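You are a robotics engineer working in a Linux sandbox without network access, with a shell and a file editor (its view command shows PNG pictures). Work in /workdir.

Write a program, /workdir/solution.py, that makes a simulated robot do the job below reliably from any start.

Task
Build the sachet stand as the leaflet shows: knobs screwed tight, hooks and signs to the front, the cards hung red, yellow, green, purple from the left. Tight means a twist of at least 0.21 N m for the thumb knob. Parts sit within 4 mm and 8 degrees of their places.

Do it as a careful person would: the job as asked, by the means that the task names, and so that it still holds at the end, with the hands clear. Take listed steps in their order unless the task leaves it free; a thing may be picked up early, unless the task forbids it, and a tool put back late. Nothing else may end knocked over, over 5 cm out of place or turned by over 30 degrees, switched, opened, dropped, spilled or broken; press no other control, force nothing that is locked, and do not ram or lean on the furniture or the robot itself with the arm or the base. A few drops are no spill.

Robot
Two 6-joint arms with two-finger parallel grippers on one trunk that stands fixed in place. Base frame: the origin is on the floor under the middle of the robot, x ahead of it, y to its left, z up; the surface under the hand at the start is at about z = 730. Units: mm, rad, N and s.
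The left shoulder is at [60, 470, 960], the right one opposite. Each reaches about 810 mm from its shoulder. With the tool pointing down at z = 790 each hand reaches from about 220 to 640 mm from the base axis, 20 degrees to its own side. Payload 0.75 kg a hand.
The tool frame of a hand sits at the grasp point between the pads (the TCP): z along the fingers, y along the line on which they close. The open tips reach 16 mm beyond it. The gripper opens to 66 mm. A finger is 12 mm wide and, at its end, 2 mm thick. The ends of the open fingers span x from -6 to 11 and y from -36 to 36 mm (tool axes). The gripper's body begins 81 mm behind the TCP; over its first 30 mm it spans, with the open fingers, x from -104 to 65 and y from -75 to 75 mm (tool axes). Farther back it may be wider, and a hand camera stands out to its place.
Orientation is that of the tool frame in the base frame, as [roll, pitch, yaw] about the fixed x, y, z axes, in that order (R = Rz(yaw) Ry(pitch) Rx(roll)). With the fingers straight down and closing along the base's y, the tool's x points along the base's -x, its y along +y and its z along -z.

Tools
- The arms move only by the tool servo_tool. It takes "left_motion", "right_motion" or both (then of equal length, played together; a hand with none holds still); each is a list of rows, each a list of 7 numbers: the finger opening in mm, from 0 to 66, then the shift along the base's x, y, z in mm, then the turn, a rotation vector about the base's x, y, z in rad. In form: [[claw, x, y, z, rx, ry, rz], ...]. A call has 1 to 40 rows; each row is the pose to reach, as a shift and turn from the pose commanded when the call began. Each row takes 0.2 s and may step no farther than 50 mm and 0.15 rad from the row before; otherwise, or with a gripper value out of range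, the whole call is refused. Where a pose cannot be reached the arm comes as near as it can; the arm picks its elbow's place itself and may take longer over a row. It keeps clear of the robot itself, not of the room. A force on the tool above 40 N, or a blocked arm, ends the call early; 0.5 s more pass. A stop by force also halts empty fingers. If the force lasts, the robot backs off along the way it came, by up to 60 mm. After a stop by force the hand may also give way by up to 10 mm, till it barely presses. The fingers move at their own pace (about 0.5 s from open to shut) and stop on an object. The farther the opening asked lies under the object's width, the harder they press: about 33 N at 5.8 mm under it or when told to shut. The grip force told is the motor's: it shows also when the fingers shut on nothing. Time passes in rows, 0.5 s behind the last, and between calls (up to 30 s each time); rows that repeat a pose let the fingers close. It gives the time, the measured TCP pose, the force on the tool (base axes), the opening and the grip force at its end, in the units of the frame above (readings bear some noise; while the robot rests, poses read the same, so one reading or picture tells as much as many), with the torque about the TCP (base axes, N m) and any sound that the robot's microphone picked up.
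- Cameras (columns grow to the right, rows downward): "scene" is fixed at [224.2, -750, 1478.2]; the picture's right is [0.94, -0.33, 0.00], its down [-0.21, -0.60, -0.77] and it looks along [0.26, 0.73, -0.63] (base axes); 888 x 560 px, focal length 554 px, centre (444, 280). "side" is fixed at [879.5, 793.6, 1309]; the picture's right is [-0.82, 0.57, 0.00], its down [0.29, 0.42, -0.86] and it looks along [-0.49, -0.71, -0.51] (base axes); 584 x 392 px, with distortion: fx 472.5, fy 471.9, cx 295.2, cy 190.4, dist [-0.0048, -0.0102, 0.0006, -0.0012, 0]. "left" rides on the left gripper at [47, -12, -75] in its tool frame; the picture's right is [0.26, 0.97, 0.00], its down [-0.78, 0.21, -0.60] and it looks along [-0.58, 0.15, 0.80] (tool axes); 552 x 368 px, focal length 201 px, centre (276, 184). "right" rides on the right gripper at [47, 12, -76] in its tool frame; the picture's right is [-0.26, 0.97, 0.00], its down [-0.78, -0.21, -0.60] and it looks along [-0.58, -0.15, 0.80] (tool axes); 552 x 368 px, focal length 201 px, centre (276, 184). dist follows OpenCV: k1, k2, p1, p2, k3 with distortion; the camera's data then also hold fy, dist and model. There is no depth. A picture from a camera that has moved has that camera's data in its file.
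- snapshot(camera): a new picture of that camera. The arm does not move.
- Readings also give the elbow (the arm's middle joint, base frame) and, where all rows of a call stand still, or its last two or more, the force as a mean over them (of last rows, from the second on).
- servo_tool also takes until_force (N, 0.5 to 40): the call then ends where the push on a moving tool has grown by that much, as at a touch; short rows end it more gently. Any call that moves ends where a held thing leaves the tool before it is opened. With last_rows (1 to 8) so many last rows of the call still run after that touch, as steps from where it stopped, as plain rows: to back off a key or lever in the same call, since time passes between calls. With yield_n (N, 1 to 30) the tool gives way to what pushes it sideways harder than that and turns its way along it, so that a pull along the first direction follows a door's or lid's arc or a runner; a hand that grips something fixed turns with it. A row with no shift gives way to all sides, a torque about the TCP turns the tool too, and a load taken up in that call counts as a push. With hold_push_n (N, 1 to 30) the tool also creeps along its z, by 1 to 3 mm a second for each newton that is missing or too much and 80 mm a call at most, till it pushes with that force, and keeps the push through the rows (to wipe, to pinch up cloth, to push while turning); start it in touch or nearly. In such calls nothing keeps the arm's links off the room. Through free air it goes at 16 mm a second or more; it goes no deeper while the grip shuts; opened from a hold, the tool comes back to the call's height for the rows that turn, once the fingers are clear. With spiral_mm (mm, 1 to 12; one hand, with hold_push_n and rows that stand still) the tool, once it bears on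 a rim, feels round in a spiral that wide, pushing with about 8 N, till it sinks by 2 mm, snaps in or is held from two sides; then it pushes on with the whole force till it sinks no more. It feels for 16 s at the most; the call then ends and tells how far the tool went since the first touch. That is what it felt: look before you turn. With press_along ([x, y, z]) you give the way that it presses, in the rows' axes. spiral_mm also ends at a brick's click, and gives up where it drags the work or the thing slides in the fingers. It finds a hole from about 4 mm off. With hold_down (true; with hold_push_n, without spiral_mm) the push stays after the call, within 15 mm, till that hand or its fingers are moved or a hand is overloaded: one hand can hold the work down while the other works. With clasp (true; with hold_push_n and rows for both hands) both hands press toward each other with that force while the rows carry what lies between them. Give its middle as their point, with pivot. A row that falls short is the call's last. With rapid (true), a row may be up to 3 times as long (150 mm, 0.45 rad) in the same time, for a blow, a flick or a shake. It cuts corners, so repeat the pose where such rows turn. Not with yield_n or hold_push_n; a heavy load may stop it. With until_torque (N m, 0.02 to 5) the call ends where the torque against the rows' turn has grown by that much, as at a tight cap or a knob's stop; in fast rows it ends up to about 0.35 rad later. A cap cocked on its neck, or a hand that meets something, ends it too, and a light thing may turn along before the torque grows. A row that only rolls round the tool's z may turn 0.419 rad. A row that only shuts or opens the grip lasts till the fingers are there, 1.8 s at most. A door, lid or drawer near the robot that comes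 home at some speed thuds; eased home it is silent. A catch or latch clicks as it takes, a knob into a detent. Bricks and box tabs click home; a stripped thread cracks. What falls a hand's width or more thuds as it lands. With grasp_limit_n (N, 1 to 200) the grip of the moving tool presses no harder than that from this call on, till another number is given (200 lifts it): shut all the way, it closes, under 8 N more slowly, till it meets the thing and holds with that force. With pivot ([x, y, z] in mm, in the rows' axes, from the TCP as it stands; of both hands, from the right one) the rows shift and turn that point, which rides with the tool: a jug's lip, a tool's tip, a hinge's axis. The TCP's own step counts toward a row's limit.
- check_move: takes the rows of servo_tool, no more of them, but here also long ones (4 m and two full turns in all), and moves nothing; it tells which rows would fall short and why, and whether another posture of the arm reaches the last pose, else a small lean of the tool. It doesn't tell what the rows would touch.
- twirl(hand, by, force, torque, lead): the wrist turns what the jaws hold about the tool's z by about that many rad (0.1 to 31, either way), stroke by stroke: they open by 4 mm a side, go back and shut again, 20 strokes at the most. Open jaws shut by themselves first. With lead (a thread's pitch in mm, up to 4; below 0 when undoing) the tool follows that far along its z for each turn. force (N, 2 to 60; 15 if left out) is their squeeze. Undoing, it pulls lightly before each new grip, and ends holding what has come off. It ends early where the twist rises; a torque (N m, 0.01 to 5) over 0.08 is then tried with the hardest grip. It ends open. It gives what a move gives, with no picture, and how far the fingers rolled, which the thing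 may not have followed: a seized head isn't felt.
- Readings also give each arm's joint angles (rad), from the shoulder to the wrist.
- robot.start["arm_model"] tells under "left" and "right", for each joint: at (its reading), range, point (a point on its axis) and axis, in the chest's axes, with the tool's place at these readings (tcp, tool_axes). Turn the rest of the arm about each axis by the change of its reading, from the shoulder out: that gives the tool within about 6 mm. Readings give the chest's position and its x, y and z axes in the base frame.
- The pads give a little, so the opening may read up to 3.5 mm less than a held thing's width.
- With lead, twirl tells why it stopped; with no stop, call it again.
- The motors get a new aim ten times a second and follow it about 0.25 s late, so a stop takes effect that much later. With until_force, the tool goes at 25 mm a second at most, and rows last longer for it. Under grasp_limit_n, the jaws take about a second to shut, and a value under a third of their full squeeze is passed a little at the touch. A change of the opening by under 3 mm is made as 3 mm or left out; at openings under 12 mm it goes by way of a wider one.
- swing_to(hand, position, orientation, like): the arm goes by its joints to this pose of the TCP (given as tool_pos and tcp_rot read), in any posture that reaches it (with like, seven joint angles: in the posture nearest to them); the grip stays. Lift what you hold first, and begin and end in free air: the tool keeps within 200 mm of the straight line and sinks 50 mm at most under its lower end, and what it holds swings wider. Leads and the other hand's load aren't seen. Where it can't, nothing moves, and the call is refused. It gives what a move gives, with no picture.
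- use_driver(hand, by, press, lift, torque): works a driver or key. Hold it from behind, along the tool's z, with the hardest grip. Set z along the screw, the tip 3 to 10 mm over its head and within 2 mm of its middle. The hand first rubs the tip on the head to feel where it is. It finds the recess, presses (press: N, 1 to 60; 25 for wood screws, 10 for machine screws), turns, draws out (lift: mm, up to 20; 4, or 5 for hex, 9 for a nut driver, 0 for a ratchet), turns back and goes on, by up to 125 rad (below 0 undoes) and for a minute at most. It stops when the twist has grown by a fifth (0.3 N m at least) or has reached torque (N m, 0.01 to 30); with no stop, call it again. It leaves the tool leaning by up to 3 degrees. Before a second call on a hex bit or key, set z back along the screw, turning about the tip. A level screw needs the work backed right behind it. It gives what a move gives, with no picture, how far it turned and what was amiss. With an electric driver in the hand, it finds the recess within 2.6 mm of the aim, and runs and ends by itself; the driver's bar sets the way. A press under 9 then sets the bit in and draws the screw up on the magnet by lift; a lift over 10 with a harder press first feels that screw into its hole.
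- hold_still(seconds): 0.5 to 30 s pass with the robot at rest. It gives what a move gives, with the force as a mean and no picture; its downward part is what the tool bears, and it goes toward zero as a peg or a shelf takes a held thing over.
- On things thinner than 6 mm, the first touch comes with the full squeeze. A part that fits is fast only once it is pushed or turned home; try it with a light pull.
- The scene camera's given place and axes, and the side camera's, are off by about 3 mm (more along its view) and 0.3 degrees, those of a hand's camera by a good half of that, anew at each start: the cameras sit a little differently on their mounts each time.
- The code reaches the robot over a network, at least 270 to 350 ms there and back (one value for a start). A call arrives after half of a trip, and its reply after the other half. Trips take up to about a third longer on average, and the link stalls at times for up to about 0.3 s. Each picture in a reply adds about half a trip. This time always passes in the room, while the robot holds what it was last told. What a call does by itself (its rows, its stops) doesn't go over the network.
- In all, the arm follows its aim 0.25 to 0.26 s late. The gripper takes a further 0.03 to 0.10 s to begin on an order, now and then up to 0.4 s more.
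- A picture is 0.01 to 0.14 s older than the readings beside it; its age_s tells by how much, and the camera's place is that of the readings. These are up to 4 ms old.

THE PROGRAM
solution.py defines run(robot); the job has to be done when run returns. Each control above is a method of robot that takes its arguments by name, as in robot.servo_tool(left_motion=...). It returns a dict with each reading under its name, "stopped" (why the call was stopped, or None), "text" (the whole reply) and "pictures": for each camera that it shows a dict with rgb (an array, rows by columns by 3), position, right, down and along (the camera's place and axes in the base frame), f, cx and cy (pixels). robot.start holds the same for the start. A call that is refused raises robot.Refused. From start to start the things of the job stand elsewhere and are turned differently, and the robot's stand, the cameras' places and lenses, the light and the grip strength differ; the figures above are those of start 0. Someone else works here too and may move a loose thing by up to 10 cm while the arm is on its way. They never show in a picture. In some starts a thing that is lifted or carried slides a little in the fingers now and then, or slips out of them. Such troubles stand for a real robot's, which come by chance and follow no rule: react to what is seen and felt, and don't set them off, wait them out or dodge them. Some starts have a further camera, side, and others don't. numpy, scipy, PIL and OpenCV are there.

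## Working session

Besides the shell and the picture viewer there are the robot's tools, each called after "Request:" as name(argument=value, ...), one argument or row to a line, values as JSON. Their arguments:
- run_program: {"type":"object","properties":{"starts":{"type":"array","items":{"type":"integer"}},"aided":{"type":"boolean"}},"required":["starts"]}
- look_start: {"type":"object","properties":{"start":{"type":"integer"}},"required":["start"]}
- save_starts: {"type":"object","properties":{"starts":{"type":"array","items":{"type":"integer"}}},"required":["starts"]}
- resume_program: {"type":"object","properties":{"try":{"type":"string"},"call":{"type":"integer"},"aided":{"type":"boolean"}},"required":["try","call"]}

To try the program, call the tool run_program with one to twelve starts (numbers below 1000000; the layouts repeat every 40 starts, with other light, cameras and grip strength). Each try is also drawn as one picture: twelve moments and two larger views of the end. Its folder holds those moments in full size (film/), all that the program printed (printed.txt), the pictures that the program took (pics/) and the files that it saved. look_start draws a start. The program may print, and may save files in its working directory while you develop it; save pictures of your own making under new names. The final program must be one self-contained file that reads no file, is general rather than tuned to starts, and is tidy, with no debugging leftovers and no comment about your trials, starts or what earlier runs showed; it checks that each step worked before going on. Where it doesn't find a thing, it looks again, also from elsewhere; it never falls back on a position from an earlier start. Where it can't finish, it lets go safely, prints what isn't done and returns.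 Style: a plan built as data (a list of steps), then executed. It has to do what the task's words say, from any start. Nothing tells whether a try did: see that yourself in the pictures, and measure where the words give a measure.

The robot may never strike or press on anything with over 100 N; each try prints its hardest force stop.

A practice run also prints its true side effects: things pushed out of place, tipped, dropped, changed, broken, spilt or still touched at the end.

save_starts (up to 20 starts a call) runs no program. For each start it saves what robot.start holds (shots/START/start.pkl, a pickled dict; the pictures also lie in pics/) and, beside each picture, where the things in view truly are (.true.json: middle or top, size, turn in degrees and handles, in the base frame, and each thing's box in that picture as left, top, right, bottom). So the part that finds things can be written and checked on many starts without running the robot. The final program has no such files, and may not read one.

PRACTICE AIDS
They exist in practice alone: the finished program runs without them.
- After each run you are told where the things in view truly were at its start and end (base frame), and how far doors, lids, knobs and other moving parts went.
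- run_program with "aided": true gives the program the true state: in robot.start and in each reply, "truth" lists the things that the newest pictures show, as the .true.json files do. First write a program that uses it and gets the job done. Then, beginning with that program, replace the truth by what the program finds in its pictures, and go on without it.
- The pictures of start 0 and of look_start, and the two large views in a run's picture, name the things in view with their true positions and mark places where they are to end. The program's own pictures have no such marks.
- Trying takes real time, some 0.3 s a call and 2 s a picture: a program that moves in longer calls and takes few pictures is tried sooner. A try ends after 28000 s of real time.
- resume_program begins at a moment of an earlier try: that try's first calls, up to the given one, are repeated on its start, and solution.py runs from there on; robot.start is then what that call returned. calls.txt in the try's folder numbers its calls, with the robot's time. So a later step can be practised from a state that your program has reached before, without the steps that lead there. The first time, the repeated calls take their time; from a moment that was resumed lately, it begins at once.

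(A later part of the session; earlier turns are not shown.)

```bash
cd /workdir; cat src/a_*.py src/b_*.py src/c_*.py src/d_*.py src/e_*.py
```

```text
"""Builds the sachet stand with both arms, guided by the hand cameras."""
from collections import namedtuple
from contextlib import suppress
from dataclasses import dataclass, field, replace
from itertools import product, takewhile
from operator import itemgetter

import cv2
import numpy as np
from scipy.sparse.csgraph import dijkstra
from scipy.spatial.transform import Rotation

rad, deg, norm = np.radians, np.degrees, np.linalg.norm
X, Y, Z = np.eye(3)
HANDS = ("left", "right")
OTHER = {"left": "right", "right": "left"}
TABLE = 730.0


# ---------------------------------------------------------------- rigid motions

def pose(p=(0, 0, 0), R=None):
    T = np.eye(4)
    T[:3, 3] = p
    if R is not None:
        T[:3, :3] = R
    return T


def skew(w):
    return np.array([[0, -w[2], w[1]], [w[2], 0, -w[0]], [-w[1], w[0], 0.0]])


def turn(w):
    angle = norm(w)
    if angle < 1e-12:
        return np.eye(3)
    K = skew(np.asarray(w) / angle)
    return np.eye(3) + np.sin(angle) * K + (1 - np.cos(angle)) * K @ K


def Rx(a):
    c, s = np.cos(a), np.sin(a)
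    return np.array([[1, 0, 0], [0, c, -s], [0, s, c]])


def Ry(a):
    c, s = np.cos(a), np.sin(a)
    return np.array([[c, 0, s], [0, 1, 0], [-s, 0, c]])


def Rz(a):
    c, s = np.cos(a), np.sin(a)
    return np.array([[c, -s, 0], [s, c, 0], [0, 0, 1]])


def rotvec(R):
    return Rotation.from_matrix(R).as_rotvec()


def inv(T):
    return pose(-T[:3, :3].T @ T[:3, 3], T[:3, :3].T)


def apply(T, points):
    return np.asarray(points, float) @ T[:3, :3].T + T[:3, 3]


def adjoint(T):
    A = np.zeros((6, 6))
    A[:3, :3] = A[3:, 3:] = T[:3, :3]
    A[:3, 3:] = skew(T[:3, 3]) @ T[:3, :3]
    return A


def unit(v):
    return np.asarray(v, float) / (norm(v, axis=-1, keepdims=True) + 1e-12)


def wrap(a):
    return (a + np.pi) % (2 * np.pi) - np.pi


def yaw_of(T):
    return np.arctan2(T[1, 0], T[0, 0])


def flat(x, y, z, yaw):
    return pose((x, y, z), Rz(yaw))


def shifted(T, d):
    return pose(T[:3, 3] + d, T[:3, :3])


def difference(A, B):
    """The shift and the turn, in base axes, that take pose A to pose B."""
    return B[:3, 3] - A[:3, 3], rotvec(B[:3, :3] @ A[:3, :3].T)


def angle_between(a, b):
    return deg(np.arccos(np.clip(unit(a) @ unit(b), -1, 1)))


# ---------------------------------------------------------------- the arms' build

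SIDE = {"left": -1, "right": 1}
LOWEST = np.array([-3.054, -1.815, 0.25, -3.054, 0.15, -3.054])
HIGHEST = np.array([3.054, 1.222, 3.107, 3.054, 2.199, 3.054])
UPPER_ARM, FOREARM, HAND = np.array([59.55, 0, 300]), 300.0, 199.7
DOWN = np.diag([-1.0, 1, -1])


def shoulder(hand):
    return np.array([60, -470.0 * SIDE[hand], 960])


def links(hand, q):
    """The poses of the upper arm, the forearm and the tool, then a point on each joint's axis and that axis."""
    s, base = SIDE[hand], shoulder(hand)
    waist = Rz(s * q[0])
    upper = waist @ Ry(q[1])
    elbow = base + upper @ UPPER_ARM
    fore = upper @ Ry(q[2])
    wrist = elbow + FOREARM * fore[:, 2]
    rolled = fore @ Rz(s * q[3])
    bent = rolled @ Ry(q[4])
    tool = pose(wrist + HAND * bent[:, 2], bent @ Rz(s * q[5]))
    axes = np.array([s * Z, waist[:, 1], waist[:, 1], s * fore[:, 2], rolled[:, 1], s * bent[:, 2]])
    return pose(base, upper), pose(elbow, fore), tool, np.array([base, base, elbow, wrist, wrist, wrist]), axes


def forward(hand, q):
    return links(hand, q)[2]


def jacobian(hand, q, point):
    """How each joint shifts a point (base frame) that rides on the tool, and how it turns the tool."""
    pivots, axes = links(hand, q)[3:]
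    return np.vstack([np.cross(axes, point - pivots).T, axes.T])


def inverse(hand, T):
    """The joint angles for a tool pose, elbow up; the arm is left straight where the pose lies too far."""
    s, w = SIDE[hand], T[:3, 3] - HAND * T[:3, 2] - shoulder(hand)
    upper, kink = norm(UPPER_ARM), np.arctan2(UPPER_ARM[0], UPPER_ARM[2])
    cosine = (w @ w - upper ** 2 - FOREARM ** 2) / (2 * upper * FOREARM)
    fold = np.arccos(max(cosine, -1)) if cosine < 1 else 1 - cosine
    q1, q3 = np.arctan2(w[1], w[0]), fold + kink
    q2 = np.arctan2(np.hypot(w[0], w[1]), w[2]) - np.arctan2(FOREARM * np.sin(fold), upper + FOREARM * np.cos(fold)) - kink
    M = (Rz(q1) @ Ry(q2 + q3)).T @ T[:3, :3]
    return np.array([s * q1, q2, q3, s * np.arctan2(M[1, 2], M[0, 2]), np.arccos(np.clip(M[2, 2], -1, 1)),
                     s * np.arctan2(M[2, 1], -M[2, 0])])


def within_reach(hand, T, reach=592.0):
    """The pose itself, or one that is as much nearer the shoulder as the arm's length asks."""
    w = T[:3, 3] - HAND * T[:3, 2] - shoulder(hand)
    return shifted(T, min(np.sqrt(max(reach ** 2 - w[2] ** 2, 0)) - norm(w[:2]), 0) * unit(w * [1, 1, 0]))


def joint_room(q):
    """How far the nearest joint is from its limit."""
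    return min((q - LOWEST).min(), (HIGHEST - q).min())


def gravity_load(hand, q):
    """The arm's own weight on each joint, as a share of the most that it can be."""
    _, _, tool, pivots, axes = links(hand, q)
    middles = np.array([(pivots[1] + pivots[2]) / 2, (pivots[2] + pivots[3]) / 2, (pivots[3] + tool[:3, 3]) / 2])
    borne = np.array([[0, 0, 0], [1, 1, 1], [0, 1, 1], [0, 0, 1], [0, 0, 1], [0, 0, 0]])
    levers = borne @ middles - borne.sum(1)[:, None] * pivots
    return (levers[:, 0] * axes[:, 1] - levers[:, 1] * axes[:, 0]) / [1, 1300, 550, 100, 100, 1]


def leaning(point, toward=0.0, tilt=0.0, roll=0.0):
    """A tool pose whose fingers lean from straight down toward an azimuth, rolled about their own axis."""
    return pose(point, Rz(toward) @ Ry(-tilt) @ DOWN @ Rz(roll))


# ---------------------------------------------------------------- shapes

MATERIALS = ("any", "blue", "wood", "dark", "white", "red", "yellow", "green", "purple", "steel")


def boxes_from(extents):
    """Boxes from their ranges along x, y and z. A box is five rows: its middle, its three axes and its half sizes."""
    extents = np.asarray(extents, float)
    axes = np.tile(np.eye(3), (len(extents), 1, 1))
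    return np.concatenate([extents.mean(2)[:, None], axes, np.abs(np.diff(extents)).transpose(0, 2, 1) / 2], 1)


def placed(T, boxes):
    return np.concatenate([apply(T, boxes[:, :1]), boxes[:, 1:4] @ T[:3, :3].T, boxes[:, 4:]], 1)


def corners(boxes):
    signs = np.array([[x, y, z] for x in (-1, 1) for y in (-1, 1) for z in (-1, 1)])
    return boxes[:, :1] + (signs * boxes[:, 4:]) @ boxes[:, 1:4]


def separation(ours, theirs, enough=40.0):
    """For each of our boxes, about how far it is from the nearest of theirs; below zero where they overlap."""
    spans = [(np.abs(b[:, 1:4]) * b[:, 4, :, None]).sum(1) for b in (ours, theirs)]
    apart = (np.abs(ours[:, None, 0] - theirs[None, :, 0]) - spans[0][:, None] - spans[1][None]).max(2)
    i, j = np.nonzero(apart < enough)
    a, b = ours[i], theirs[j]
    crossed = np.cross(a[:, 1:4, None], b[:, None, 1:4]).reshape(-1, 9, 3)
    lengths = norm(crossed, axis=2, keepdims=True)
    axes = np.concatenate([a[:, 1:4], b[:, 1:4], crossed / np.maximum(lengths, 1e-6)], 1).transpose(0, 2, 1)
    gaps = np.abs((a[:, :1] - b[:, :1]) @ axes) - a[:, 4:] @ np.abs(a[:, 1:4] @ axes) - b[:, 4:] @ np.abs(b[:, 1:4] @ axes)
    gaps[:, 0, 6:][lengths[..., 0] < 1e-3] = -np.inf
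    out = np.full(len(ours), enough)
    np.minimum.at(out, i, gaps[:, 0].max(1))
    return out


class Shape:
    """A rigid thing: convex solids, which hide what lies behind them, and edges to look for."""

    def __init__(self):
        self.solids, self.boxes, self.parts = [], np.zeros((0, 5, 3)), []
        self.cache, self.spots = None, np.zeros((0, 7))

    def paint(self, points, normal, material):
        """Spots that show a material to whoever faces them; with no normal, to all sides."""
        rest = np.tile(np.r_[normal, MATERIALS.index(material)], (len(points), 1))
        self.spots = np.vstack([self.spots, np.c_[points, rest]])
        return self

    def edge(self, a, b, face1, face2, material, radius=0.0, weight=1.0):
        """The faces are given as vectors from the edge across them; a radius makes it a rod's outline."""
        a, b = np.asarray(a, float), np.asarray(b, float)
        length = norm(b - a)
        trim = min(0.7, length / 8) if length > 4 else 0.0
        count = max(1, round(length - 2 * trim))
        along = trim + (np.arange(count) + 0.5) / count * (length - 2 * trim)
        points = a + np.outer(along / length, b - a)
        rest = np.r_[(b - a) / length, face1, face2, MATERIALS.index(material), radius, weight, len(self.parts)]
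        self.parts.append(np.hstack([points, np.tile(rest, (count, 1))]))
        return self

    def prism(self, outline, low, high, material, T=np.eye(4), weight=1.0, skip=""):
        """A convex, anticlockwise outline drawn out along z; skip names edges to leave out: b(ottom), t(op), s(ide)."""
        outline = np.asarray(outline, float)
        count, middle, R = len(outline), outline.mean(0), T[:3, :3]
        rise = R[:, 2] * (high - low)
        bottom = apply(T, np.c_[outline, np.full(count, low)])
        normals, offsets = [R[:, 2], -R[:, 2]], [R[:, 2] @ (bottom[0] + rise), -R[:, 2] @ bottom[0]]
        for i in range(count):
            a, b = bottom[i], bottom[(i + 1) % count]
            out = unit(np.cross(b - a, R[:, 2]))
            normals.append(out)
            offsets.append(out @ a)
            across = 2 * out * (out @ (apply(T, np.r_[middle, low]) - a))
            if material and "b" not in skip:
                self.edge(a, b, rise, across, material, weight=weight)
            if material and "t" not in skip:
                self.edge(a + rise, b + rise, -rise, across, material, weight=weight)
            if material and "s" not in skip:
                self.edge(a, a + rise, b - a, bottom[i - 1] - a, material, weight=weight)
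        self.solids.append((np.array(normals), np.array(offsets)))
        extent = np.c_[np.c_[outline.min(0), outline.max(0)].T, [low, high]].T
        self.boxes = np.concatenate([self.boxes, placed(T, boxes_from([extent]))])
        return self

    def box(self, middle, size, material, **options):
        (x, y, z), (w, d, h) = middle, np.asarray(size) / 2
        return self.prism(rectangle(x, y, 2 * w, 2 * d), z - h, z + h, material, **options)

    def loop(self, outline, z, material, T=np.eye(4), inside=True, weight=1.0):
        """The rim of a hole or of a printed patch; the material lies inside it or around it."""
        points = apply(T, np.c_[outline, np.full(len(outline), z)])
        for a, b in zip(points, np.roll(points, -1, 0)):
            across = unit(np.cross(T[:3, 2], b - a))
            across = across * (across @ (points.mean(0) - a)) * (2 if inside else -2)
            self.edge(a, b, across, across, material, weight=weight)
        return self

    def rod(self, a, b, radius, material="any", weight=1.0, solid=True):
        for side in (radius, -radius):
            self.edge(a, b, np.zeros(3), np.zeros(3), material, side, weight)
        if solid:
            axis = unit(np.subtract(b, a))
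            side = unit(np.cross(axis, X if abs(axis[0]) < 0.9 else Y))
            T = pose(a, np.c_[side, np.cross(axis, side), axis])
            self.prism(ring(0, 0, radius, 6), 0, norm(np.subtract(b, a)), None, T)
        return self

    def turned_to(self, eye):
        """The spots that face an eye in the shape's frame."""
        normals = self.spots[:, 3:6]
        return self.spots[(unit(eye - self.spots[:, :3]) * normals).sum(1) >= 0.3 * norm(normals, axis=1)]

    @property
    def samples(self):
        if self.cache is None:
            self.cache = np.vstack(self.parts)
        return self.cache


def rectangle(x, y, width, depth):
    return np.array([[-1, -1], [1, -1], [1, 1], [-1, 1]]) * [width / 2, depth / 2] + [x, y]


def ring(x, y, radius, count=16, phase=0.0):
    a = phase + np.arange(count) * 2 * np.pi / count
    return np.c_[x + radius * np.cos(a), y + radius * np.sin(a)]


def hidden(eye, points, solids, skin=0.25):
    """Which points the solids hide from the eye; all in one frame."""
    out = np.zeros(len(points), bool)
    rays = points - eye
    for normals, offsets in solids:
        gap = offsets - skin - normals @ eye
        rate = rays @ normals.T
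        t = gap / np.where(np.abs(rate) < 1e-9, 1e-9, rate)
        enter = np.where(rate < 0, t, 0).max(1)
        leave = np.where(rate >= 0, t, 1).min(1)
        out |= enter < leave
    return out


# ---------------------------------------------------------------- the things of the job; each one's front faces its own -y

UPRIGHT = pose(R=Rx(np.pi / 2))
SOCKETS = [(-135, 30), (135, 30)]
PLATE_TOP, SOCKET_TOP, HOLDER_TOP, HOLDER_Y = 6.0, 50.0, 18.5, -47.0
POST_LENGTH, STUD_TOP, BAR_THICKNESS = 200.0, 226.0, 14.0
HOOK_HOLES, HOOK_Y, SLOT_Y = (-93, -31, 31, 93), -7.0, 10.0
WIRE = np.array([[0, -7, 10], [0, -54, 10.3], [0, -68.5, 15.5]])
CARD_HOLE = np.array([[-8, 122], [8, 122], [8, 132.3], [0, 140.6], [-8, 132.3]])
COLOURS = ("red", "yellow", "green", "purple")


def lattice(xs, ys, zs):
    return np.array([(x, y, z) for x in xs for y in ys for z in zs], float)


def foot_shape():
    shape = Shape().box((0, 0, PLATE_TOP / 2), (304, 124, PLATE_TOP), "blue")
    shape.paint(lattice((-135, -70, 70, 135), (-45, -5), [PLATE_TOP]), Z, "blue").paint(lattice((-60, 0, 60), [45], [PLATE_TOP]), Z, "blue")
    shape.paint(lattice((-30, 0, 30), [HOLDER_Y], [HOLDER_TOP]), Z, "dark")
    for x, y in SOCKETS:
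        shape.prism(rectangle(x, y, 31, 31), PLATE_TOP, SOCKET_TOP, "blue", skip="b", weight=0.5)
        shape.loop(rectangle(x, y, 21, 21), SOCKET_TOP, "any", inside=False, weight=0.5)
    shape.prism(rectangle(0, HOLDER_Y, 89, 18), PLATE_TOP, HOLDER_TOP, "dark")
    return shape.loop(rectangle(0, HOLDER_Y, 71, 5), HOLDER_TOP, "dark", weight=0.4)


def bar_shape():
    shape = Shape().box((0, 0, BAR_THICKNESS / 2), (298, 34, BAR_THICKNESS), "any")
    shape.paint(lattice((-114, -62, 0, 62, 114), [-5], [BAR_THICKNESS]), Z, "white").paint(lattice((-112, 112), [9], [BAR_THICKNESS]), Z, "white")
    shape.paint(lattice((-90, -30, 30, 90), [-17], [7]), -Y, "red")
    for x, _ in SOCKETS:
        shape.loop(ring(x, 0, 4.6), BAR_THICKNESS, "white", inside=False)
    for x in HOOK_HOLES:
        shape.loop(rectangle(x, HOOK_Y, 8.3, 8.3), BAR_THICKNESS, "white", inside=False)
    shape.loop(rectangle(0, SLOT_Y, 150.8, 4.6), BAR_THICKNESS, "white", inside=False)
    return shape.loop(rectangle(0, 7, 220, 6), 17, "red", UPRIGHT)


def post_shape():
    shape = Shape().box((0, 0, POST_LENGTH / 2), (20, 20, POST_LENGTH), "any")
    for side in (X, Y, -X, -Y):
        shape.paint(lattice([0], [0], (20, 60, 100, 140, 180)) + 10 * side, side, "steel")
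    return shape.rod((0, 0, POST_LENGTH), (0, 0, STUD_TOP), 4).loop(ring(0, 0, 3.8, 10), STUD_TOP, "any")


def hook_shape():
    shape = Shape().box((0, 0, 9), (14, 14, 18), "dark").box((0, 0, -6), (7, 7, 12), "any", weight=0.5)
    shape.rod(WIRE[0], WIRE[1], 2).rod(WIRE[1], WIRE[2], 2).paint(np.linspace((0, -16, 10), WIRE[1], 5), 0 * Z, "steel")
    shape.paint(lattice((-3, 3), (-3, 3), [18]), Z, "dark")
    for side in (X, Y, -X):
        shape.paint(lattice([0], [0], (5, 13)) + 7 * side, side, "dark")
    return shape.edge(WIRE[2] - 1.5 * X, WIRE[2] + 1.5 * X, 9 * Y, 9 * Y, "any")


def knob_shape():
    shape = Shape().prism(ring(0, 0, 15, 8, np.pi / 8), 4.5, 16, "dark").prism(ring(0, 0, 8, 8), 0, 4.5, None)
    shape.paint(np.c_[ring(0, 0, 3, 4), [16] * 4], Z, "red").paint(np.c_[ring(0, 0, 11, 6), [16] * 6], Z, "dark")
    return shape.loop(ring(0, 0, 7), 16, "red")


def card_shape(colour):
    shape = Shape().box((0, 0, 75), (42, 1.5, 150), colour)
    for side in (Y, -Y):
        shape.paint(lattice((-14, 14), [0], (45, 75, 105, 120, 140)) + 0.75 * side, side, colour)
        shape.loop(CARD_HOLE, 0.75 * side[1], colour, UPRIGHT, inside=False)
    return shape


def sign_shape(width, height):
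    return Shape().box((0, 0, height / 2), (width, 4, height), "any")


def tray_shape(middle, racks):
    shape = Shape().box((*middle, 4), (260, 300, 8), "wood")
    shape.paint(lattice((-115, -40, 40, 115), (-135, -60, 60, 135), [8]) + (*middle, 0), Z, "wood")
    for x, y, width, depth, top in racks:
        shape.prism(rectangle(x, y, width, depth), 8, top, "wood", skip="b", weight=0.35)
    return shape


TRAYS = ("left tray", "right tray")
FULL_RACKS = {"left tray": boxes_from([((-50, 50), (-15, 15), (0, 236))]), "right tray": boxes_from([((-120, 120), (120, 130), (0, 160))])}
SHAPES = {
    "edge": Shape().edge(-450 * Y, 450 * Y, 50 * X, 50 * X, "any"),
    "foot": foot_shape(), "bar": bar_shape(), "plate": sign_shape(70, 52), "header": sign_shape(150, 62),
    "left tray": tray_shape((15, -110), [(0, 0, 108.5, 38, 43), (44, -155, 174, 26, 22)]),
    "right tray": tray_shape((0, 20), [(0, 125, 253, 27, 38), (0, 0, 169, 22, 22), (0, -90, 88.5, 22, 22)]),
    **{f"post {i}": post_shape() for i in (1, 2)}, **{f"knob {i}": knob_shape() for i in (1, 2)},
    **{f"hook {i}": hook_shape() for i in (1, 2, 3, 4)}, **{f"{c} card": card_shape(c) for c in COLOURS}}


# ---------------------------------------------------------------- the room that an arm takes

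FINGER = [((-3, 9), (0, 3), (2, 16)), ((-9, 12), (0, 8), (-16, 2)), ((-16, 17), (1, 15), (-36, -16)),
          ((-23, 31), (3, 24), (-62, -36)), ((-22, 22), (3, 25), (-80, -62))]
FINGER_OUTLINES = [
    [(-3, 0, 16), (10, 0, 16), (-3, 3, 16), (10, 3, 16), (-24, 4, -56), (-24, 22, -56), (19, 4, -40), (20, 20, -40),
     (21, 24, -62), (21, 4, -62)],
    [(x, y, z) for x, z in [(18, -40), (27, -46), (31, -52), (31.5, -57), (28, -61), (20, -62)] for y in (4, 23)],
    [(x, y, z) for x in (-22, 21.5) for y in (4, 25) for z in (-58, -78)]]
FINGER_EDGES = [((9.7, 2.2, 12.8), (17.7, 16.6, -24.9), (-8, -2, -2)), ((8, -0.4, 15), (-1, -0.6, 14.4), (0, 2, -10)),
                ((-2, -0.1, 9.4), (-18.9, 4.3, -39.6), (8, 3, 0))]
GRIPPER_BODY = boxes_from([((-22, 22), (-75, 75), (-102, -80)), ((20, 66), (-25, 25), (-102, -73)),
                           ((-105, -20), (-24, 24), (-138, -98)), ((-45, 38), (-32, 32), (-225, -102))])
UPPER_ARM_BOXES = boxes_from([((-30, 30), (-40, 40), (0, 300)), ((-30, 90), (-40, 40), (270, 335))])
FOREARM_BOXES = boxes_from([((-30, 30), (-35, 35), (0, 300))])
TRUNK_FRONT = 178.0
BEAM = Shape().prism(rectangle(TRUNK_FRONT - 219, 0, 438, 1220), 780, 834, None)
TRUNK = boxes_from([((-260, TRUNK_FRONT + 6), (-610, 610), (774, 840)), ((-240, -170), (-35, 35), (834, 1700))])


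def gripper_boxes(gap):
    fingers = [(x, [s * (gap / 2 + v) for v in y], z) for s in (-1, 1) for x, y, z in FINGER]
    return np.concatenate([boxes_from(fingers), GRIPPER_BODY])


def fingers_shape(gap):
    shape = Shape()
    for mirror in ([1, -1, 1], [1, 1, 1]):
        for a, b, face in np.array(FINGER_EDGES):
            shape.edge((a + gap / 2 * Y) * mirror, (b + gap / 2 * Y) * mirror, face * mirror, face * mirror, "dark")
    return shape


# ---------------------------------------------------------------- pictures

DIRECTIONS = 12


def ramp(x, low, high):
    return np.clip((x - low) / (high - low), 0, 1)


def grey_level(rgb):
    """The colour that the neutral, well lit parts of a picture have."""
    pixels = cv2.blur(rgb, (5, 5))[::3, ::3].reshape(-1, 3).astype(float) + 1
    bright = pixels.mean(1)
    pixels = pixels[(bright > np.percentile(bright, 55)) & (bright < np.percentile(bright, 96))]
    cast = np.zeros(2)
    for limit in (0.22, 0.12, 0.08):
        tint = np.log(pixels[:, [0, 2]] / pixels[:, [1]])
        near = norm(tint - cast, axis=1) < limit
        if near.sum() > 50:
            cast = np.median(tint[near], 0)
    return np.exp([cast[0], 0, cast[1]]) * np.percentile(pixels[:, 1], 70)


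class Picture:
    """One picture, with its colours told apart and its edges at hand."""

    def __init__(self, name, data, grey):
        self.name, self.f = name, data["f"]
        self.centre = np.array([data["cx"], data["cy"]]) - 0.5
        rgb = np.ascontiguousarray(data["rgb"][..., :3])
        if "dist" in data:
            given = np.array([[data["f"], 0, self.centre[0]], [0, data.get("fy", self.f), self.centre[1]], [0, 0, 1]])
            plain = np.array([[self.f, 0, self.centre[0]], [0, self.f, self.centre[1]], [0, 0, 1]])
            rgb = cv2.undistort(rgb, given, np.array(data["dist"], float), None, plain)
        self.rgb = rgb
        self.size = np.array(rgb.shape[1::-1])
        self.colour = (rgb / grey).astype(np.float32)
        self.tone = cv2.GaussianBlur((self.colour + 0.12) ** 0.6, (0, 0), 0.6)
        self.blocked = np.zeros(rgb.shape[:2], np.uint8)
        self.maps, self.distances, self.edges = {}, {}, None
        grain = np.abs(self.tone[2:, 2:] - self.tone[:-2, 2:])[::3, ::3]
        self.noise = max(float(np.percentile(norm(grain, axis=2), 45)), 0.006)

    def project(self, points):
        """Points in the camera's frame to pixels."""
        return points[..., :2] / np.maximum(points[..., 2:], 1.0) * self.f + self.centre

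    def rays(self, pixels):
        pixels = np.asarray(pixels, float)
        return np.concatenate([(pixels - self.centre) / self.f, np.ones_like(pixels[..., :1])], -1)

    def material(self, name):
        """How much each pixel looks like that material, from 0 to 1."""
        if name not in self.maps:
            if "tints" not in self.maps:
                soft = np.log(cv2.GaussianBlur(self.colour, (0, 0), 0.9) + 0.05)
                light = cv2.GaussianBlur(self.colour.max(2), (0, 0), 0.7)
                self.maps["tints"] = soft[..., 0] - soft[..., 1], soft[..., 2] - soft[..., 1], light
            r, b, light = self.maps["tints"]
            self.maps[name] = {
                "any": lambda: np.ones_like(r),
                "blue": lambda: ramp(b - r, 0.15, 0.3) * ramp(-r, 0.02, 0.09) * ramp(b, 0.04, 0.11),
                "wood": lambda: ramp(r - b, 0.2, 0.36) * ramp(r, 0.02, 0.08) * ramp(-r, -0.5, -0.38)
                * ramp(-b, 0.05, 0.15) * ramp(b, -0.95, -0.7),
                "dark": lambda: ramp(-light, -0.68, -0.48) * ramp(-np.abs(r - b), -0.55, -0.3),
                "white": lambda: ramp(light, 0.6, 0.95) * ramp(-np.abs(r - b), -0.3, -0.15),
                "red": lambda: ramp(r, 0.27, 0.42) * ramp(r + b, 0.05, 0.2) * ramp(-b, -0.18, -0.06),
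                "yellow": lambda: ramp(-b, 0.35, 0.5) * ramp(-b - 2.4 * r, -0.05, 0.1) * ramp(r, -0.1, 0),
                "green": lambda: ramp(-r, 0.04, 0.13) * ramp(-b, 0.08, 0.2),
                "purple": lambda: ramp(r, 0.04, 0.12) * ramp(b, 0.03, 0.12),
                "steel": lambda: ramp(light, 0.3, 0.5) * ramp(-np.abs(r - b), -0.36, -0.2),
            }[name]().astype(np.float32)
        return self.maps[name]

    def edge_distance(self, material, direction):
        """The distance to the nearest edge that has the material on the side of that direction."""
        if self.edges is None:
            soft = cv2.GaussianBlur(self.tone, (0, 0), 0.7)
            gx, gy = (cv2.Sobel(soft, cv2.CV_32F, *order, scale=1000 / 4) for order in ((1, 0), (0, 1)))
            level = 1000 * (0.022 + 1.1 * self.noise)
            rows, cols = np.nonzero(cv2.Canny(gx.astype(np.int16), gy.astype(np.int16), 0.6 * level, level, L2gradient=True))
            gx, gy = gx[rows, cols], gy[rows, cols]
            self.edges = rows, cols, 0.5 * np.arctan2(2 * (gx * gy).sum(1), (gx * gx - gy * gy).sum(1))
        key = material, direction % (DIRECTIONS // 2) if material == "any" else direction
        if key not in self.distances:
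            rows, cols, angles = self.edges
            a = direction * 2 * np.pi / DIRECTIONS
            keep = (np.abs(np.cos(angles - a)) > 0.9) & (self.blocked[rows, cols] == 0)
            pixels, step = np.c_[cols, rows][keep], np.array([np.cos(a), np.sin(a)])
            if material != "any" and len(pixels):
                near = self.material(material)
                pixels = pixels[np.maximum(sample(near, pixels + 1.5 * step), sample(near, pixels + 3 * step)) > 0.4]
            free = np.ones(self.blocked.shape, np.uint8)
            free[pixels[:, 1], pixels[:, 0]] = 0
            self.distances[key] = (np.minimum(cv2.distanceTransform(free, cv2.DIST_L2, 3), 63) * 4).astype(np.uint8)
        return self.distances[key]


def sample(image, pixels):
    """The image at these (column, row) places, interpolated."""
    pixels = np.asarray(pixels, np.float32)
    count = pixels[..., 0].size
    padded = np.zeros((-(-count // 1000) * 1000 or 1000, 2), np.float32)
    padded[:count] = pixels.reshape(-1, 2)
    values = cv2.remap(image, padded.reshape(-1, 1000, 2), None, cv2.INTER_LINEAR, borderMode=cv2.BORDER_REPLICATE)
    return values.reshape(len(padded), -1)[:count].reshape(pixels.shape[:-1] + image.shape[2:])
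```

```bash
cd /workdir; cat src/f_*.py src/g_*.py
```

```text
# ---------------------------------------------------------------- the estimate of where everything is

def spread(shift, tilt, lift=None, spin=None):
    """Standard deviations of a pose (mm and degrees): along and about x and y, then along and about z."""
    lift, spin = shift if lift is None else lift, tilt if spin is None else spin
    return np.array([shift, shift, lift, rad(tilt), rad(tilt), rad(spin)])


@dataclass
class Frame:
    parent: str
    columns: slice
    base: np.ndarray
    shape: Shape = None
    shown: bool = True


@dataclass
class Sighting:
    """The edge samples of one thing that a picture can show."""
    name: str
    points: np.ndarray
    tangents: np.ndarray
    sides: np.ndarray
    outline: np.ndarray
    materials: np.ndarray
    weights: np.ndarray
    edges: np.ndarray

    def only(self, index):
        return Sighting(self.name, *(column[index] for column in list(vars(self).values())[1:]))


def facing(picture, name, shape, T):
    """A shape's edge samples, three pixels apart, that stand out when it has this pose in the camera's frame."""
    S = shape.samples
    points, tangents = apply(T, S[:, :3]), S[:, 3:6] @ T[:3, :3].T
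    bulge = unit(np.cross(tangents, points)) * S[:, 13:14]
    points = points + bulge
    pixels = picture.project(points)
    along = picture.project(points + tangents) - pixels
    normals = unit(along[:, ::-1] * [1, -1])
    widths = [((picture.project(points + 0.02 * (S[:, k:k + 3] @ T[:3, :3].T - 2 * bulge)) - pixels) * normals).sum(1) * 50
              for k in (6, 9)]
    narrow, wide = np.sort(np.abs(widths), 0)
    outline = (widths[0] * widths[1] > 0) | (narrow < 0.3)
    keep = np.diff(np.floor(np.cumsum(np.minimum(norm(along, axis=1) / 3, 1))), prepend=0) > 0
    return Sighting(name, apply(inv(T), points), S[:, 3:6], np.sign(widths[0] + widths[1]), outline, S[:, 12].astype(int),
                    S[:, 14], S[:, 15].astype(int)).only(keep & np.where(outline, wide > 1.0, narrow > 3.0))


def edge_numbers(sightings):
    return np.unique(np.concatenate([1000 * i + s.edges for i, s in enumerate(sightings)]), return_inverse=True)[1]


def edge_bias(picture, depth):
    """The variance in pixels of the error that all samples of one edge share."""
    return 0.3 ** 2 + (0.22 * picture.f / depth) ** 2


@dataclass
class Fit:
    """What a picture says: the correction, what remains unsure, and the share of each thing's edges that was found."""
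    step: np.ndarray = None
    shrink: np.ndarray = None
    surprise: float = 0.0
    support: dict = field(default_factory=dict)
    counts: dict = field(default_factory=dict)

    @property
    def share(self):
        return sum(self.support[n] * c for n, c in self.counts.items()) / max(1, sum(self.counts.values()))

    @property
    def merit(self):
        return self.share - 0.002 * self.surprise ** 2


class Estimate:
    """A tree of frames with one joint covariance, corrected by fitting the things' edges to pictures."""

    def __init__(self):
        self.frames, self.arms = {}, {}
        self.P = np.zeros((0, 0))
        self.random = np.random.default_rng(0)

    def grow(self, sigma):
        n = len(self.P)
        self.P = np.pad(self.P, (0, len(sigma)))
        self.P[n:, n:] = np.diag(np.square(sigma))
        return slice(n, n + len(sigma))

    def put(self, name, parent, base, sigma, shape=None):
        """Sets a frame down afresh, forgetting what was known about it."""
        if name not in self.frames:
            self.frames[name] = Frame(parent, self.grow(sigma), base.copy(), shape)
            return
        frame = self.frames[name]
        frame.parent, frame.base, frame.shape, frame.shown = parent, base.copy(), shape or frame.shape, True
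        self.P[frame.columns] = self.P[:, frame.columns] = 0
        self.loosen(name, sigma)

    def loosen(self, name, sigma, about=np.eye(4)):
        """Adds doubt about a frame, given in the axes of another pose in that frame."""
        c, A = self.frames[name].columns, adjoint(about)
        self.P[c, c] += A @ np.diag(np.square(sigma)) @ A.T

    def pose(self, name, step=None):
        if name is None:
            return np.eye(4)
        if name in self.arms:
            return self.arms[name].true_pose(step)
        frame = self.frames[name]
        T = self.pose(frame.parent, step) @ frame.base
        return T if step is None else T @ pose(step[frame.columns][:3], turn(step[frame.columns][3:]))

    def relative(self, name, to):
        return inv(self.pose(to)) @ self.pose(name)

    def twists(self, name):
        """How each unknown moves a frame, as twists in the base frame."""
        S = np.zeros((6, len(self.P)))
        while name is not None:
            if name in self.arms:
                S[:, self.arms[name].columns] = self.arms[name].twists()
                break
            S[:, self.frames[name].columns] = adjoint(self.pose(name))
            name = self.frames[name].parent
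        return S

    def doubt(self, name, to, at=(0, 0, 0)):
        """The covariance of a frame's point and turn against another frame, in base axes."""
        A = adjoint(pose(-apply(self.pose(name), at))) @ (self.twists(name) - self.twists(to))
        return A @ self.P @ A.T

    def attach(self, name, parent):
        """From now on the frame rides on another parent."""
        frame = self.frames[name]
        A = np.eye(len(self.P))
        A[frame.columns] = adjoint(inv(self.pose(name))) @ (self.twists(name) - self.twists(parent))
        frame.base, frame.parent = self.relative(name, parent), parent
        self.P = A @ self.P @ A.T

    def ride(self, name, camera):
        """A thing that was just found in a picture shares that camera's doubt, but for its height and its tilt."""
        c, A = self.frames[name].columns, np.eye(len(self.P))
        T, eye, S = self.pose(name), self.pose(camera)[:3, 3], self.twists(camera)
        move, ray = S[:3] + np.cross(S[3:].T, T[:3, 3]).T, T[:3, 3] - eye
        level = np.vstack([move - np.outer(ray / ray[2], move[2]), np.outer(Z, S[5])])
        A[c] += adjoint(pose(R=T[:3, :3].T)) @ level
        self.P = A @ self.P @ A.T

    def save(self):
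        return self.P.copy(), {n: replace(f) for n, f in self.frames.items()}, [arm.errors.copy() for arm in self.arms.values()]

    def restore(self, saved):
        self.P, self.frames = saved[0].copy(), {n: replace(f) for n, f in saved[1].items()}
        for arm, errors in zip(self.arms.values(), saved[2]):
            arm.errors = errors.copy()

    def accept(self, fit):
        for frame in self.frames.values():
            frame.base = frame.base @ pose(fit.step[frame.columns][:3], turn(fit.step[frame.columns][3:]))
        for arm in self.arms.values():
            arm.errors += fit.step[arm.columns]
        self.P = self.P - fit.shrink
        self.P = (self.P + self.P.T) / 2

    def observe(self, A, misfit, sigma):
        """Takes in a direct measurement: A times the unknowns equals the misfit."""
        gain = self.P @ A.T @ np.linalg.inv(A @ self.P @ A.T + np.diag(np.square(sigma)))
        self.accept(Fit(gain @ misfit, gain @ A @ self.P))

    def visible(self, picture, name, points, step=None, skin=0.25):
        """Which of a thing's points lie in the picture, hidden neither by an arm nor by a thing; and their pixels."""
        eye = self.pose(picture.name, step)
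        points = apply(inv(eye) @ self.pose(name, step), points)
        pixels = picture.project(points)
        index = np.flatnonzero((points[:, 2] > 12) & np.all((pixels > 4) & (pixels < picture.size - 5), 1))
        cells = np.round(pixels[index]).astype(int)
        index = index[picture.blocked[cells[:, 1], cells[:, 0]] == 0]
        index = index[~hidden(eye[:3, 3], apply(eye, points[index]), BEAM.solids)]
        for other, frame in self.frames.items():
            if frame.shape and frame.shown and frame.shape.solids and len(index):
                back = inv(self.pose(other, step)) @ eye
                index = index[~hidden(back[:3, 3], apply(back, points[index]), frame.shape.solids, skin)]
        return index, pixels[index]

    def sighting(self, picture, name, step=None):
        s = facing(picture, name, self.frames[name].shape, inv(self.pose(picture.name, step)) @ self.pose(name, step))
        return s.only(self.visible(picture, name, s.points, step)[0])

    def likeness(self, picture, name, step=None):
        """For each of a thing's spots that the picture shows, how much it has the colour that it should."""
        spots = self.frames[name].shape.turned_to((inv(self.pose(name, step)) @ self.pose(picture.name, step))[:3, 3])
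        index, pixels = self.visible(picture, name, spots[:, :3], step, 2.1)
        return np.array([sample(picture.material(MATERIALS[int(m)]), pixel[None])[0] for m, pixel in zip(spots[index, 6], pixels)])

    def project(self, picture, sightings, step, moves):
        """Pixels, inward normals, depths and the pixels' derivatives for all samples."""
        eye, out = inv(self.pose(picture.name, step)), []
        for s in sightings:
            T = eye @ self.pose(s.name, step)
            p = apply(T, s.points)
            pixels = picture.project(p)
            normals = unit((picture.project(p + s.tangents @ T[:3, :3].T) - pixels)[:, ::-1] * [1, -1]) * s.sides[:, None]
            move = moves[s.name]
            dp = move[:3] + np.cross(move[3:].T, p[:, None, :]).transpose(0, 2, 1)
            depth = np.maximum(p[:, 2], 5)[:, None, None]
            out.append((pixels, normals, depth.ravel(), picture.f / depth * (dp[:, :2] - p[:, :2, None] / depth * dp[:, 2:])))
        return [np.concatenate(column) for column in zip(*out)]

    def fit(self, picture, names, effort=1.0):
        """Searches the picture, as widely as the doubt asks, for the things' edges. Changes nothing."""
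        sightings = [s for s in (self.sighting(picture, n) for n in names) if len(s.points)]
        if sum(len(s.points) for s in sightings) < 8:
            return Fit(np.zeros(len(self.P)), 0 * self.P, 0.0, dict.fromkeys(names, 0.0), dict.fromkeys(names, 0))
        own, back = self.twists(picture.name), adjoint(inv(self.pose(picture.name)))
        A = {n: back @ (self.twists(n) - own) for n in names}
        stack = np.vstack([a * np.repeat([1, 100], 3)[:, None] for a in A.values()])
        values, vectors = np.linalg.eigh(stack @ self.P @ stack.T)
        gain = self.P @ stack.T @ (vectors[:, values > 1e-4] / np.sqrt(values[values > 1e-4]))
        moves = {n: a @ gain for n, a in A.items()}
        guesses = self.search(picture, sightings, gain, moves, effort)
        fits = [self.refine(picture, names, gain, moves, z) for z in guesses]
        return max(fits, key=lambda fit: fit.merit)

    def forecast(self, picture, names):
        """The covariance that a picture would leave if it showed the things' edges where they are expected."""
        sightings, back = [self.sighting(picture, n) for n in names], adjoint(inv(self.pose(picture.name)))
        moves = {n: back @ (self.twists(n) - self.twists(picture.name)) for n in names}
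        _, normals, depth, J = self.project(picture, sightings, None, moves)
        J, edge = np.einsum("ni,nik->nk", normals, J), edge_numbers(sightings)
        trust = np.concatenate([s.weights * np.where(s.outline, 1, 0.3) for s in sightings])
        w = trust / (1 + edge_bias(picture, depth) * np.bincount(edge, minlength=1)[edge])
        return np.linalg.solve(np.eye(len(self.P)) + self.P @ (J.T * w) @ J, self.P)

    def search(self, picture, sightings, gain, moves, effort):
        """A coarse search by distance to like edges; gives the best few distinct guesses."""
        size = gain.shape[1]
        pixels, normals, _, J = self.project(picture, sightings, None, moves)
        materials = np.concatenate([s.materials for s in sightings])
        weights = np.concatenate([s.weights * np.where(s.outline, 1, 0.4) for s in sightings])
        some = self.random.permutation(len(pixels))[:260]
        pixels, normals, J, materials, weights = (a[some] for a in (pixels, normals, J, materials, weights))
        across = np.einsum("ni,nik->nk", normals, J)
        values, axes = np.linalg.eigh(across.T @ across / len(some))
        reach = np.sqrt(np.maximum(values, 0))
        if size == 0 or reach.max() < 0.8:
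            return [np.zeros(size)]
        axes, reach = axes[:, reach > 0.25], reach[reach > 0.25]
        bins = np.round(np.arctan2(normals[:, 1], normals[:, 0]) * DIRECTIONS / (2 * np.pi)).astype(int) % DIRECTIONS
        keys, layer = np.unique(np.c_[materials, bins], axis=0, return_inverse=True)
        layers = np.stack([picture.edge_distance(MATERIALS[m], b) for m, b in keys])
        layers = np.pad(np.where(picture.blocked > 0, 254, np.minimum(layers, 250)), ((0, 0), (1, 1), (1, 1)), constant_values=254)
        (width, height), layer = picture.size + 2, layer.ravel()
        slopes = (J @ axes).astype(np.float32)

        def score(zs, scale):
            if len(zs) > 1500:
                return np.concatenate([score(half, scale) for half in np.array_split(zs, 2)])
            z = zs.astype(np.float32)
            u = np.clip(pixels[:, 0] + 1.5 + z @ slopes[:, 0].T, 0, width - 1).astype(np.int32)
            v = np.clip(pixels[:, 1] + 1.5 + z @ slopes[:, 1].T, 0, height - 1).astype(np.int32)
            table = np.exp(-0.5 * (np.arange(256) / 4 / scale) ** 2).astype(np.float32)
            table[254] = 0.25
            return table[layers.ravel()[(layer * height + v) * width + u]] @ weights / weights.sum() - 0.004 * (zs ** 2).sum(1)

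        def leaders(zs, scores, apart, most):
            chosen, order = [], np.argsort(-scores)[:400]
            while len(order) and len(chosen) < most:
                chosen.append(order[0])
                order = order[norm((zs[order] - zs[order[0]]) * reach, axis=1) > apart]
            return zs[chosen], scores[chosen]

        scale = float(np.clip(norm(reach) / 3.5, 1.5, 9))
        count = int(effort * np.clip(150 * np.prod(np.maximum(1.6 * reach / scale, 1)), 300, 5000))
        zs = np.vstack([np.zeros(len(reach)), 1.35 * self.random.standard_normal((count, len(reach)))])
        zs, scores = leaders(zs, score(zs, scale), scale, 24)
        while True:
            for shrink in (0.9, 0.5):
                jumps = self.random.standard_normal((len(zs), 36, len(reach))) * np.minimum(shrink * scale / reach, 0.7)
                jumps[:, 0] = 0
                tries = zs[:, None] + jumps
                scores = score(tries.reshape(-1, len(reach)), scale).reshape(len(zs), -1)
                zs, scores = tries[np.arange(len(zs)), scores.argmax(1)], scores.max(1)
            if scale <= 1.5:
                break
            zs, scores = leaders(zs, scores, 0.7 * scale, max(8, len(zs) * 2 // 3))
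            scale = max(1.5, scale * 0.62)
        zs, scores = leaders(zs, scores, 2.0, 3)
        return [axes @ z for z, s in zip(zs, scores) if s > scores[0] - 0.08]

    @staticmethod
    def match(picture, pixels, normals, materials, scale):
        """For each sample, the offset along its normal to the likeliest edge, and how clear that edge is."""
        span = int(2 * min(2.5 * scale, 8)) + 3
        offsets = np.arange(-span - 2, span + 3) / 2
        line = pixels[:, None] + offsets[:, None] * normals[:, None]
        sideways = (normals[:, ::-1] * [1, -1])[:, None]
        tones = sum(sample(picture.tone, line + k * sideways) for k in (-2.2, -0.75, 0.75, 2.2)) / 4
        strength = norm(tones[:, 3:-1] - tones[:, 1:-3], axis=2) + norm(tones[:, 4:] - tones[:, :-4], axis=2) / 2
        offsets, line = offsets[2:-2], line[:, 2:-2]
        likeness = np.ones_like(strength)
        for m in set(materials) - {0}:
            rows = materials == m
            near = picture.material(MATERIALS[m])
            likeness[rows] = np.maximum(*(sample(near, line[rows] + k * normals[rows, None]) for k in (1.5, 3.0)))
        before, peak, after = strength[:, :-2], strength[:, 1:-1], strength[:, 2:]
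        clear = ramp(peak, 0.008 + 0.55 * picture.noise, 0.03 + 1.6 * picture.noise) * (0.3 + 0.7 * likeness[:, 1:-1])
        clear *= (peak >= before) & (peak > after)
        merit = clear * np.sqrt(peak) * np.exp(-0.5 * (offsets[1:-1] / (1.3 * scale)) ** 2)
        best = np.arange(len(pixels)), merit.argmax(1)
        curve = np.minimum(before[best] - 2 * peak[best] + after[best], -1e-9)
        return offsets[1:-1][best[1]] + np.clip(0.25 * (before[best] - after[best]) / curve, -0.25, 0.25), clear[best]

    def refine(self, picture, names, gain, moves, z):
        """Gauss-Newton on the edges found near the guess."""
        size = len(z)
        sightings = [self.sighting(picture, n, gain @ z) for n in names]
        counts = {s.name: len(s.points) for s in sightings}
        if sum(counts.values()) < 8:
            return Fit(0 * gain @ z, 0 * self.P, 0.0, dict.fromkeys(names, 0.0), counts)
        materials, trust = (np.concatenate([getattr(s, k) for s in sightings]) for k in ("materials", "weights"))
        owner = np.repeat(np.arange(len(names)), list(counts.values()))
        edge = edge_numbers(sightings)
        for scale in (2.5, 1.8, 1.3, 1.0, 0.9):
            pixels, normals, depth, J = self.project(picture, sightings, gain @ z, moves)
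            offsets, clear = self.match(picture, pixels, normals, materials, scale)
            J = np.einsum("ni,nik->nk", normals, J)
            bias = edge_bias(picture, depth)
            width = np.sqrt((0.8 * scale) ** 2 + bias)
            change = np.zeros(size)
            for _ in range(3):
                rest = offsets - J @ change
                good = clear / (1 + (rest / width) ** 2) ** 2
                w = trust * good / (0.5 ** 2 + 0.5 * bias * np.bincount(edge, good)[edge])
                H = np.eye(size) + (J * w[:, None]).T @ J
                change = np.linalg.solve(H, J.T @ (w * offsets) - z)
            z = z + change
        found = (np.abs(offsets - J @ change) < 1.2 * width) * np.minimum(1.5 * clear, 1)
        support = {n: float(found[owner == i] @ trust[owner == i] / max(trust[owner == i].sum(), 1e-9)) for i, n in enumerate(names)}
        return Fit(gain @ z, gain @ (np.eye(size) - np.linalg.inv(H)) @ gain.T, float(norm(z)), support, counts)


# ---------------------------------------------------------------- one arm: its errors and its friction

OFFSET_DOUBT = rad([1.3, 1.3, 1.6, 3, 3, 3])
FLEX_DOUBT = rad([0, 1.0, 1.0, 0.8, 0.8, 0])
WANDER = rad([0.22, 0.22, 0.28, 0.5, 0.5, 0.5])
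USUAL_FRICTION = rad([[0, 0, 0.15, 0], [0, 0, 0.3, 0.8], [0, 0, 0.2, 0.2], [0, 0, 0.15, 0], [0, 0, 0.17, 0], [0, 0, 0.1, 0]])
FRICTION_DOUBT = rad([[.04, 0, .07, 0], [.15, .8, .15, .5], [.12, .5, .1, .15], [.06, .25, .07, 0], [.08, .25, .07, 0], [.05, 0, .05, 0]])
SLIP = rad(0.17)
STIFFNESS = 1000.0 * np.array([150, 140, 150, 55, 60, 14])


def read_pose(reading, hand):
    return pose(reading[hand + "_tool_pos"], Rotation.from_euler("xyz", reading[hand + "_tcp_rot"]).as_matrix())


def camera_pose(data):
    return pose(data["position"], Rotation.from_matrix(np.c_[data["right"], data["down"], data["along"]]).as_matrix())


class Arm:
    """The readings q are off from the true joint angles by errors that the pictures bring to light.

    A moving joint comes to rest short of its command by its sag, plus or minus its play. Both have a fixed part and
    one that grows with the load, and all four are learnt.
    """

    def __init__(self, hand, estimate, start):
        self.hand, self.tool, self.estimate = hand, hand + " tool", estimate
        self.columns = estimate.grow(np.r_[OFFSET_DOUBT, FLEX_DOUBT, WANDER, 1.5, 1.5, 1.5])
        self.errors = np.zeros(21)
        estimate.arms[self.tool] = self
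        self.q, self.load = None, None
        self.read(start)
        self.command, self.in_step = read_pose(start, hand), False
        self.opening, self.held, self.grasp = min(self.gap, 66.0), None, 0.0
        self.friction, self.friction_doubt = USUAL_FRICTION.copy(), np.array([np.diag(d ** 2) for d in FRICTION_DOUBT])
        self.doubt_sag(0.6)

    def read(self, reading):
        angles = np.array(reading[self.hand + "_joint angles"])[[0, 1, 3, 4, 5, 6]]
        other = inverse(self.hand, read_pose(reading, self.hand))
        self.note(angles + (other - angles) / 2 * (np.abs(other - angles).max() < 0.01))
        self.gap, self.squeeze = reading[self.hand + "_finger_gap"], reading[self.hand + "_grasp_force"]
        self.force = np.array(reading[self.hand + "_wrist_force"])
        self.twist = -read_pose(reading, self.hand)[:3, 2] @ reading[self.hand + "_torque"]

    def note(self, q):
        """Takes a new reading; the farther the joints went, the less is known of their passing errors."""
        if self.q is not None:
            way = np.abs(q - self.q)
            keep = np.exp(-(way.sum() / 6 + way) / 1.2 - 0.04 * np.minimum(way / rad(0.5), 1) - 0.002)
            rows, P = slice(self.columns.start + 12, self.columns.start + 18), self.estimate.P
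            P[rows] *= keep[:, None]
            P[:, rows] *= keep
            P[rows, rows] += np.diag(WANDER ** 2 * (1 - keep ** 2))
            self.errors[12:18] *= keep
        self.q, self.load = q, gravity_load(self.hand, q)

    def deviation(self, load, errors):
        return errors[:6] + errors[6:12] * load + errors[12:18]

    def true_pose(self, step=None):
        errors = self.errors if step is None else self.errors + step[self.columns]
        return shifted(forward(self.hand, self.q + self.deviation(self.load, errors)), errors[18:])

    def twists(self):
        J = jacobian(self.hand, self.q + self.deviation(self.load, self.errors), -self.errors[18:])
        return np.hstack([J, J * self.load, J, np.eye(6)[:, :3]])

    def solve(self, T):
        """The readings at which the tool truly has this pose."""
        q = inverse(self.hand, shifted(T, -self.errors[18:]))
        return q - self.deviation(gravity_load(self.hand, q), self.errors)

    def pose_at(self, q):
        return shifted(forward(self.hand, q + self.deviation(gravity_load(self.hand, q), self.errors)), self.errors[18:])

    def boxes(self, q, gap):
        """The room that the arm truly takes at these readings; the gripper's boxes come first."""
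        upper, fore, tool = links(self.hand, q + self.deviation(self.load, self.errors))[:3]
        parts = [placed(tool, gripper_boxes(gap)), placed(fore, FOREARM_BOXES), placed(upper, UPPER_ARM_BOXES)]
        if self.held:
            parts.append(placed(tool @ self.estimate.relative(self.held, self.tool), SHAPES[self.held].boxes))
        return placed(pose(self.errors[18:]), np.concatenate(parts))

    def lead(self, q, way=0.0):
        """How far beyond these readings the command must lie for joints that go this way; for no way, to hold still."""
        load = gravity_load(self.hand, q)
        sag, loaded_sag, play, loaded_play = self.friction.T
        return sag + loaded_sag * load + way * np.maximum(play + loaded_play * np.abs(load), rad(0.04))

    def pressing(self, point, force):
        """What to add to the joint commands for a point of the tool to press with this force."""
        return jacobian(self.hand, self.q, apply(forward(self.hand, self.q), point))[:3].T @ force / STIFFNESS

    def doubt_sag(self, degrees):
        """Forgets the fixed part of the sag, which also stands for any error in the command that is on record."""
        self.friction[:, 0], self.friction_doubt[:, 0], self.friction_doubt[:, :, 0] = 0, 0, 0
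        self.friction_doubt[:, 0, 0] = FRICTION_DOUBT[:, 0] ** 2 + rad(degrees) ** 2

    def commands(self, path):
        """Joint commands under which the readings follow a path, and the way each joint was going at its end."""
        commands, way = [], np.zeros(6)
        steps = np.diff(path, axis=0, prepend=[self.q])
        moving = np.abs(steps).sum(0) > 0.6 * SLIP
        for q, step in zip(path, steps):
            way = np.where(moving & (np.abs(step) > 1e-5), np.sign(step), way)
            commands.append(q + self.lead(q, way))
        return commands, way

    def learn(self, before, command, way):
        """Corrects the friction figures by where a free move came to rest."""
        travel = self.q - before
        way = np.where((way == 0) & (np.abs(travel) > 0.4 * SLIP), np.sign(travel), way)
        drift = min(np.abs(travel).sum(), 1) * (1 if self.in_step else 5) + 0.15
        for j in range(6):
            C = self.friction_doubt[j] + np.diag([drift * FRICTION_DOUBT[j, 0], 0, 0.2 * FRICTION_DOUBT[j, 2], 0]) ** 2
            a = np.array([1, self.load[j], way[j], way[j] * abs(self.load[j])])
            misfit = command[j] - self.q[j] - a @ self.friction[j]
            if way[j] and (abs(travel[j]) > 0.4 * SLIP or misfit * way[j] > 0):
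                gain = C @ a / (a @ C @ a + SLIP ** 2)
                self.friction[j] += gain * np.clip(misfit, -rad(2), rad(2))
                C = C - np.outer(gain, a @ C)
            self.friction_doubt[j] = C
        if self.in_step:
            self.friction[:, 0] = np.clip(self.friction[:, 0], -2 * FRICTION_DOUBT[:, 0], 2 * FRICTION_DOUBT[:, 0])

    def fewest_joints(self, T, point, tolerance):
        """Readings that bring the tool near a close pose. Each joint that moves slips a little, so few are moved.

        The tolerance is a matrix that scales the misfit of the point and of the turn to one.
        """
        now = self.true_pose()
        wanted = tolerance @ np.r_[apply(T, point) - apply(now, point), difference(now, T)[1]]
        J = tolerance @ jacobian(self.hand, self.q, apply(forward(self.hand, self.q), point))
        best, least = np.zeros(6), wanted @ wanted
        for code in range(1, 64):
            chosen = np.array([code >> j & 1 for j in range(6)], bool)
            step = np.zeros(6)
            step[chosen] = np.linalg.solve(J[:, chosen].T @ J[:, chosen] + 1e-3 * np.eye(chosen.sum()), J[:, chosen].T @ wanted)
            cost = np.sum((wanted - J @ step) ** 2) + SLIP ** 2 * np.sum(J[:, chosen] ** 2)
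            if cost < least and np.abs(step[chosen]).min() > 0.8 * SLIP:
                best, least = step, cost
        return self.q + best, float(np.sqrt(wanted @ wanted))
```

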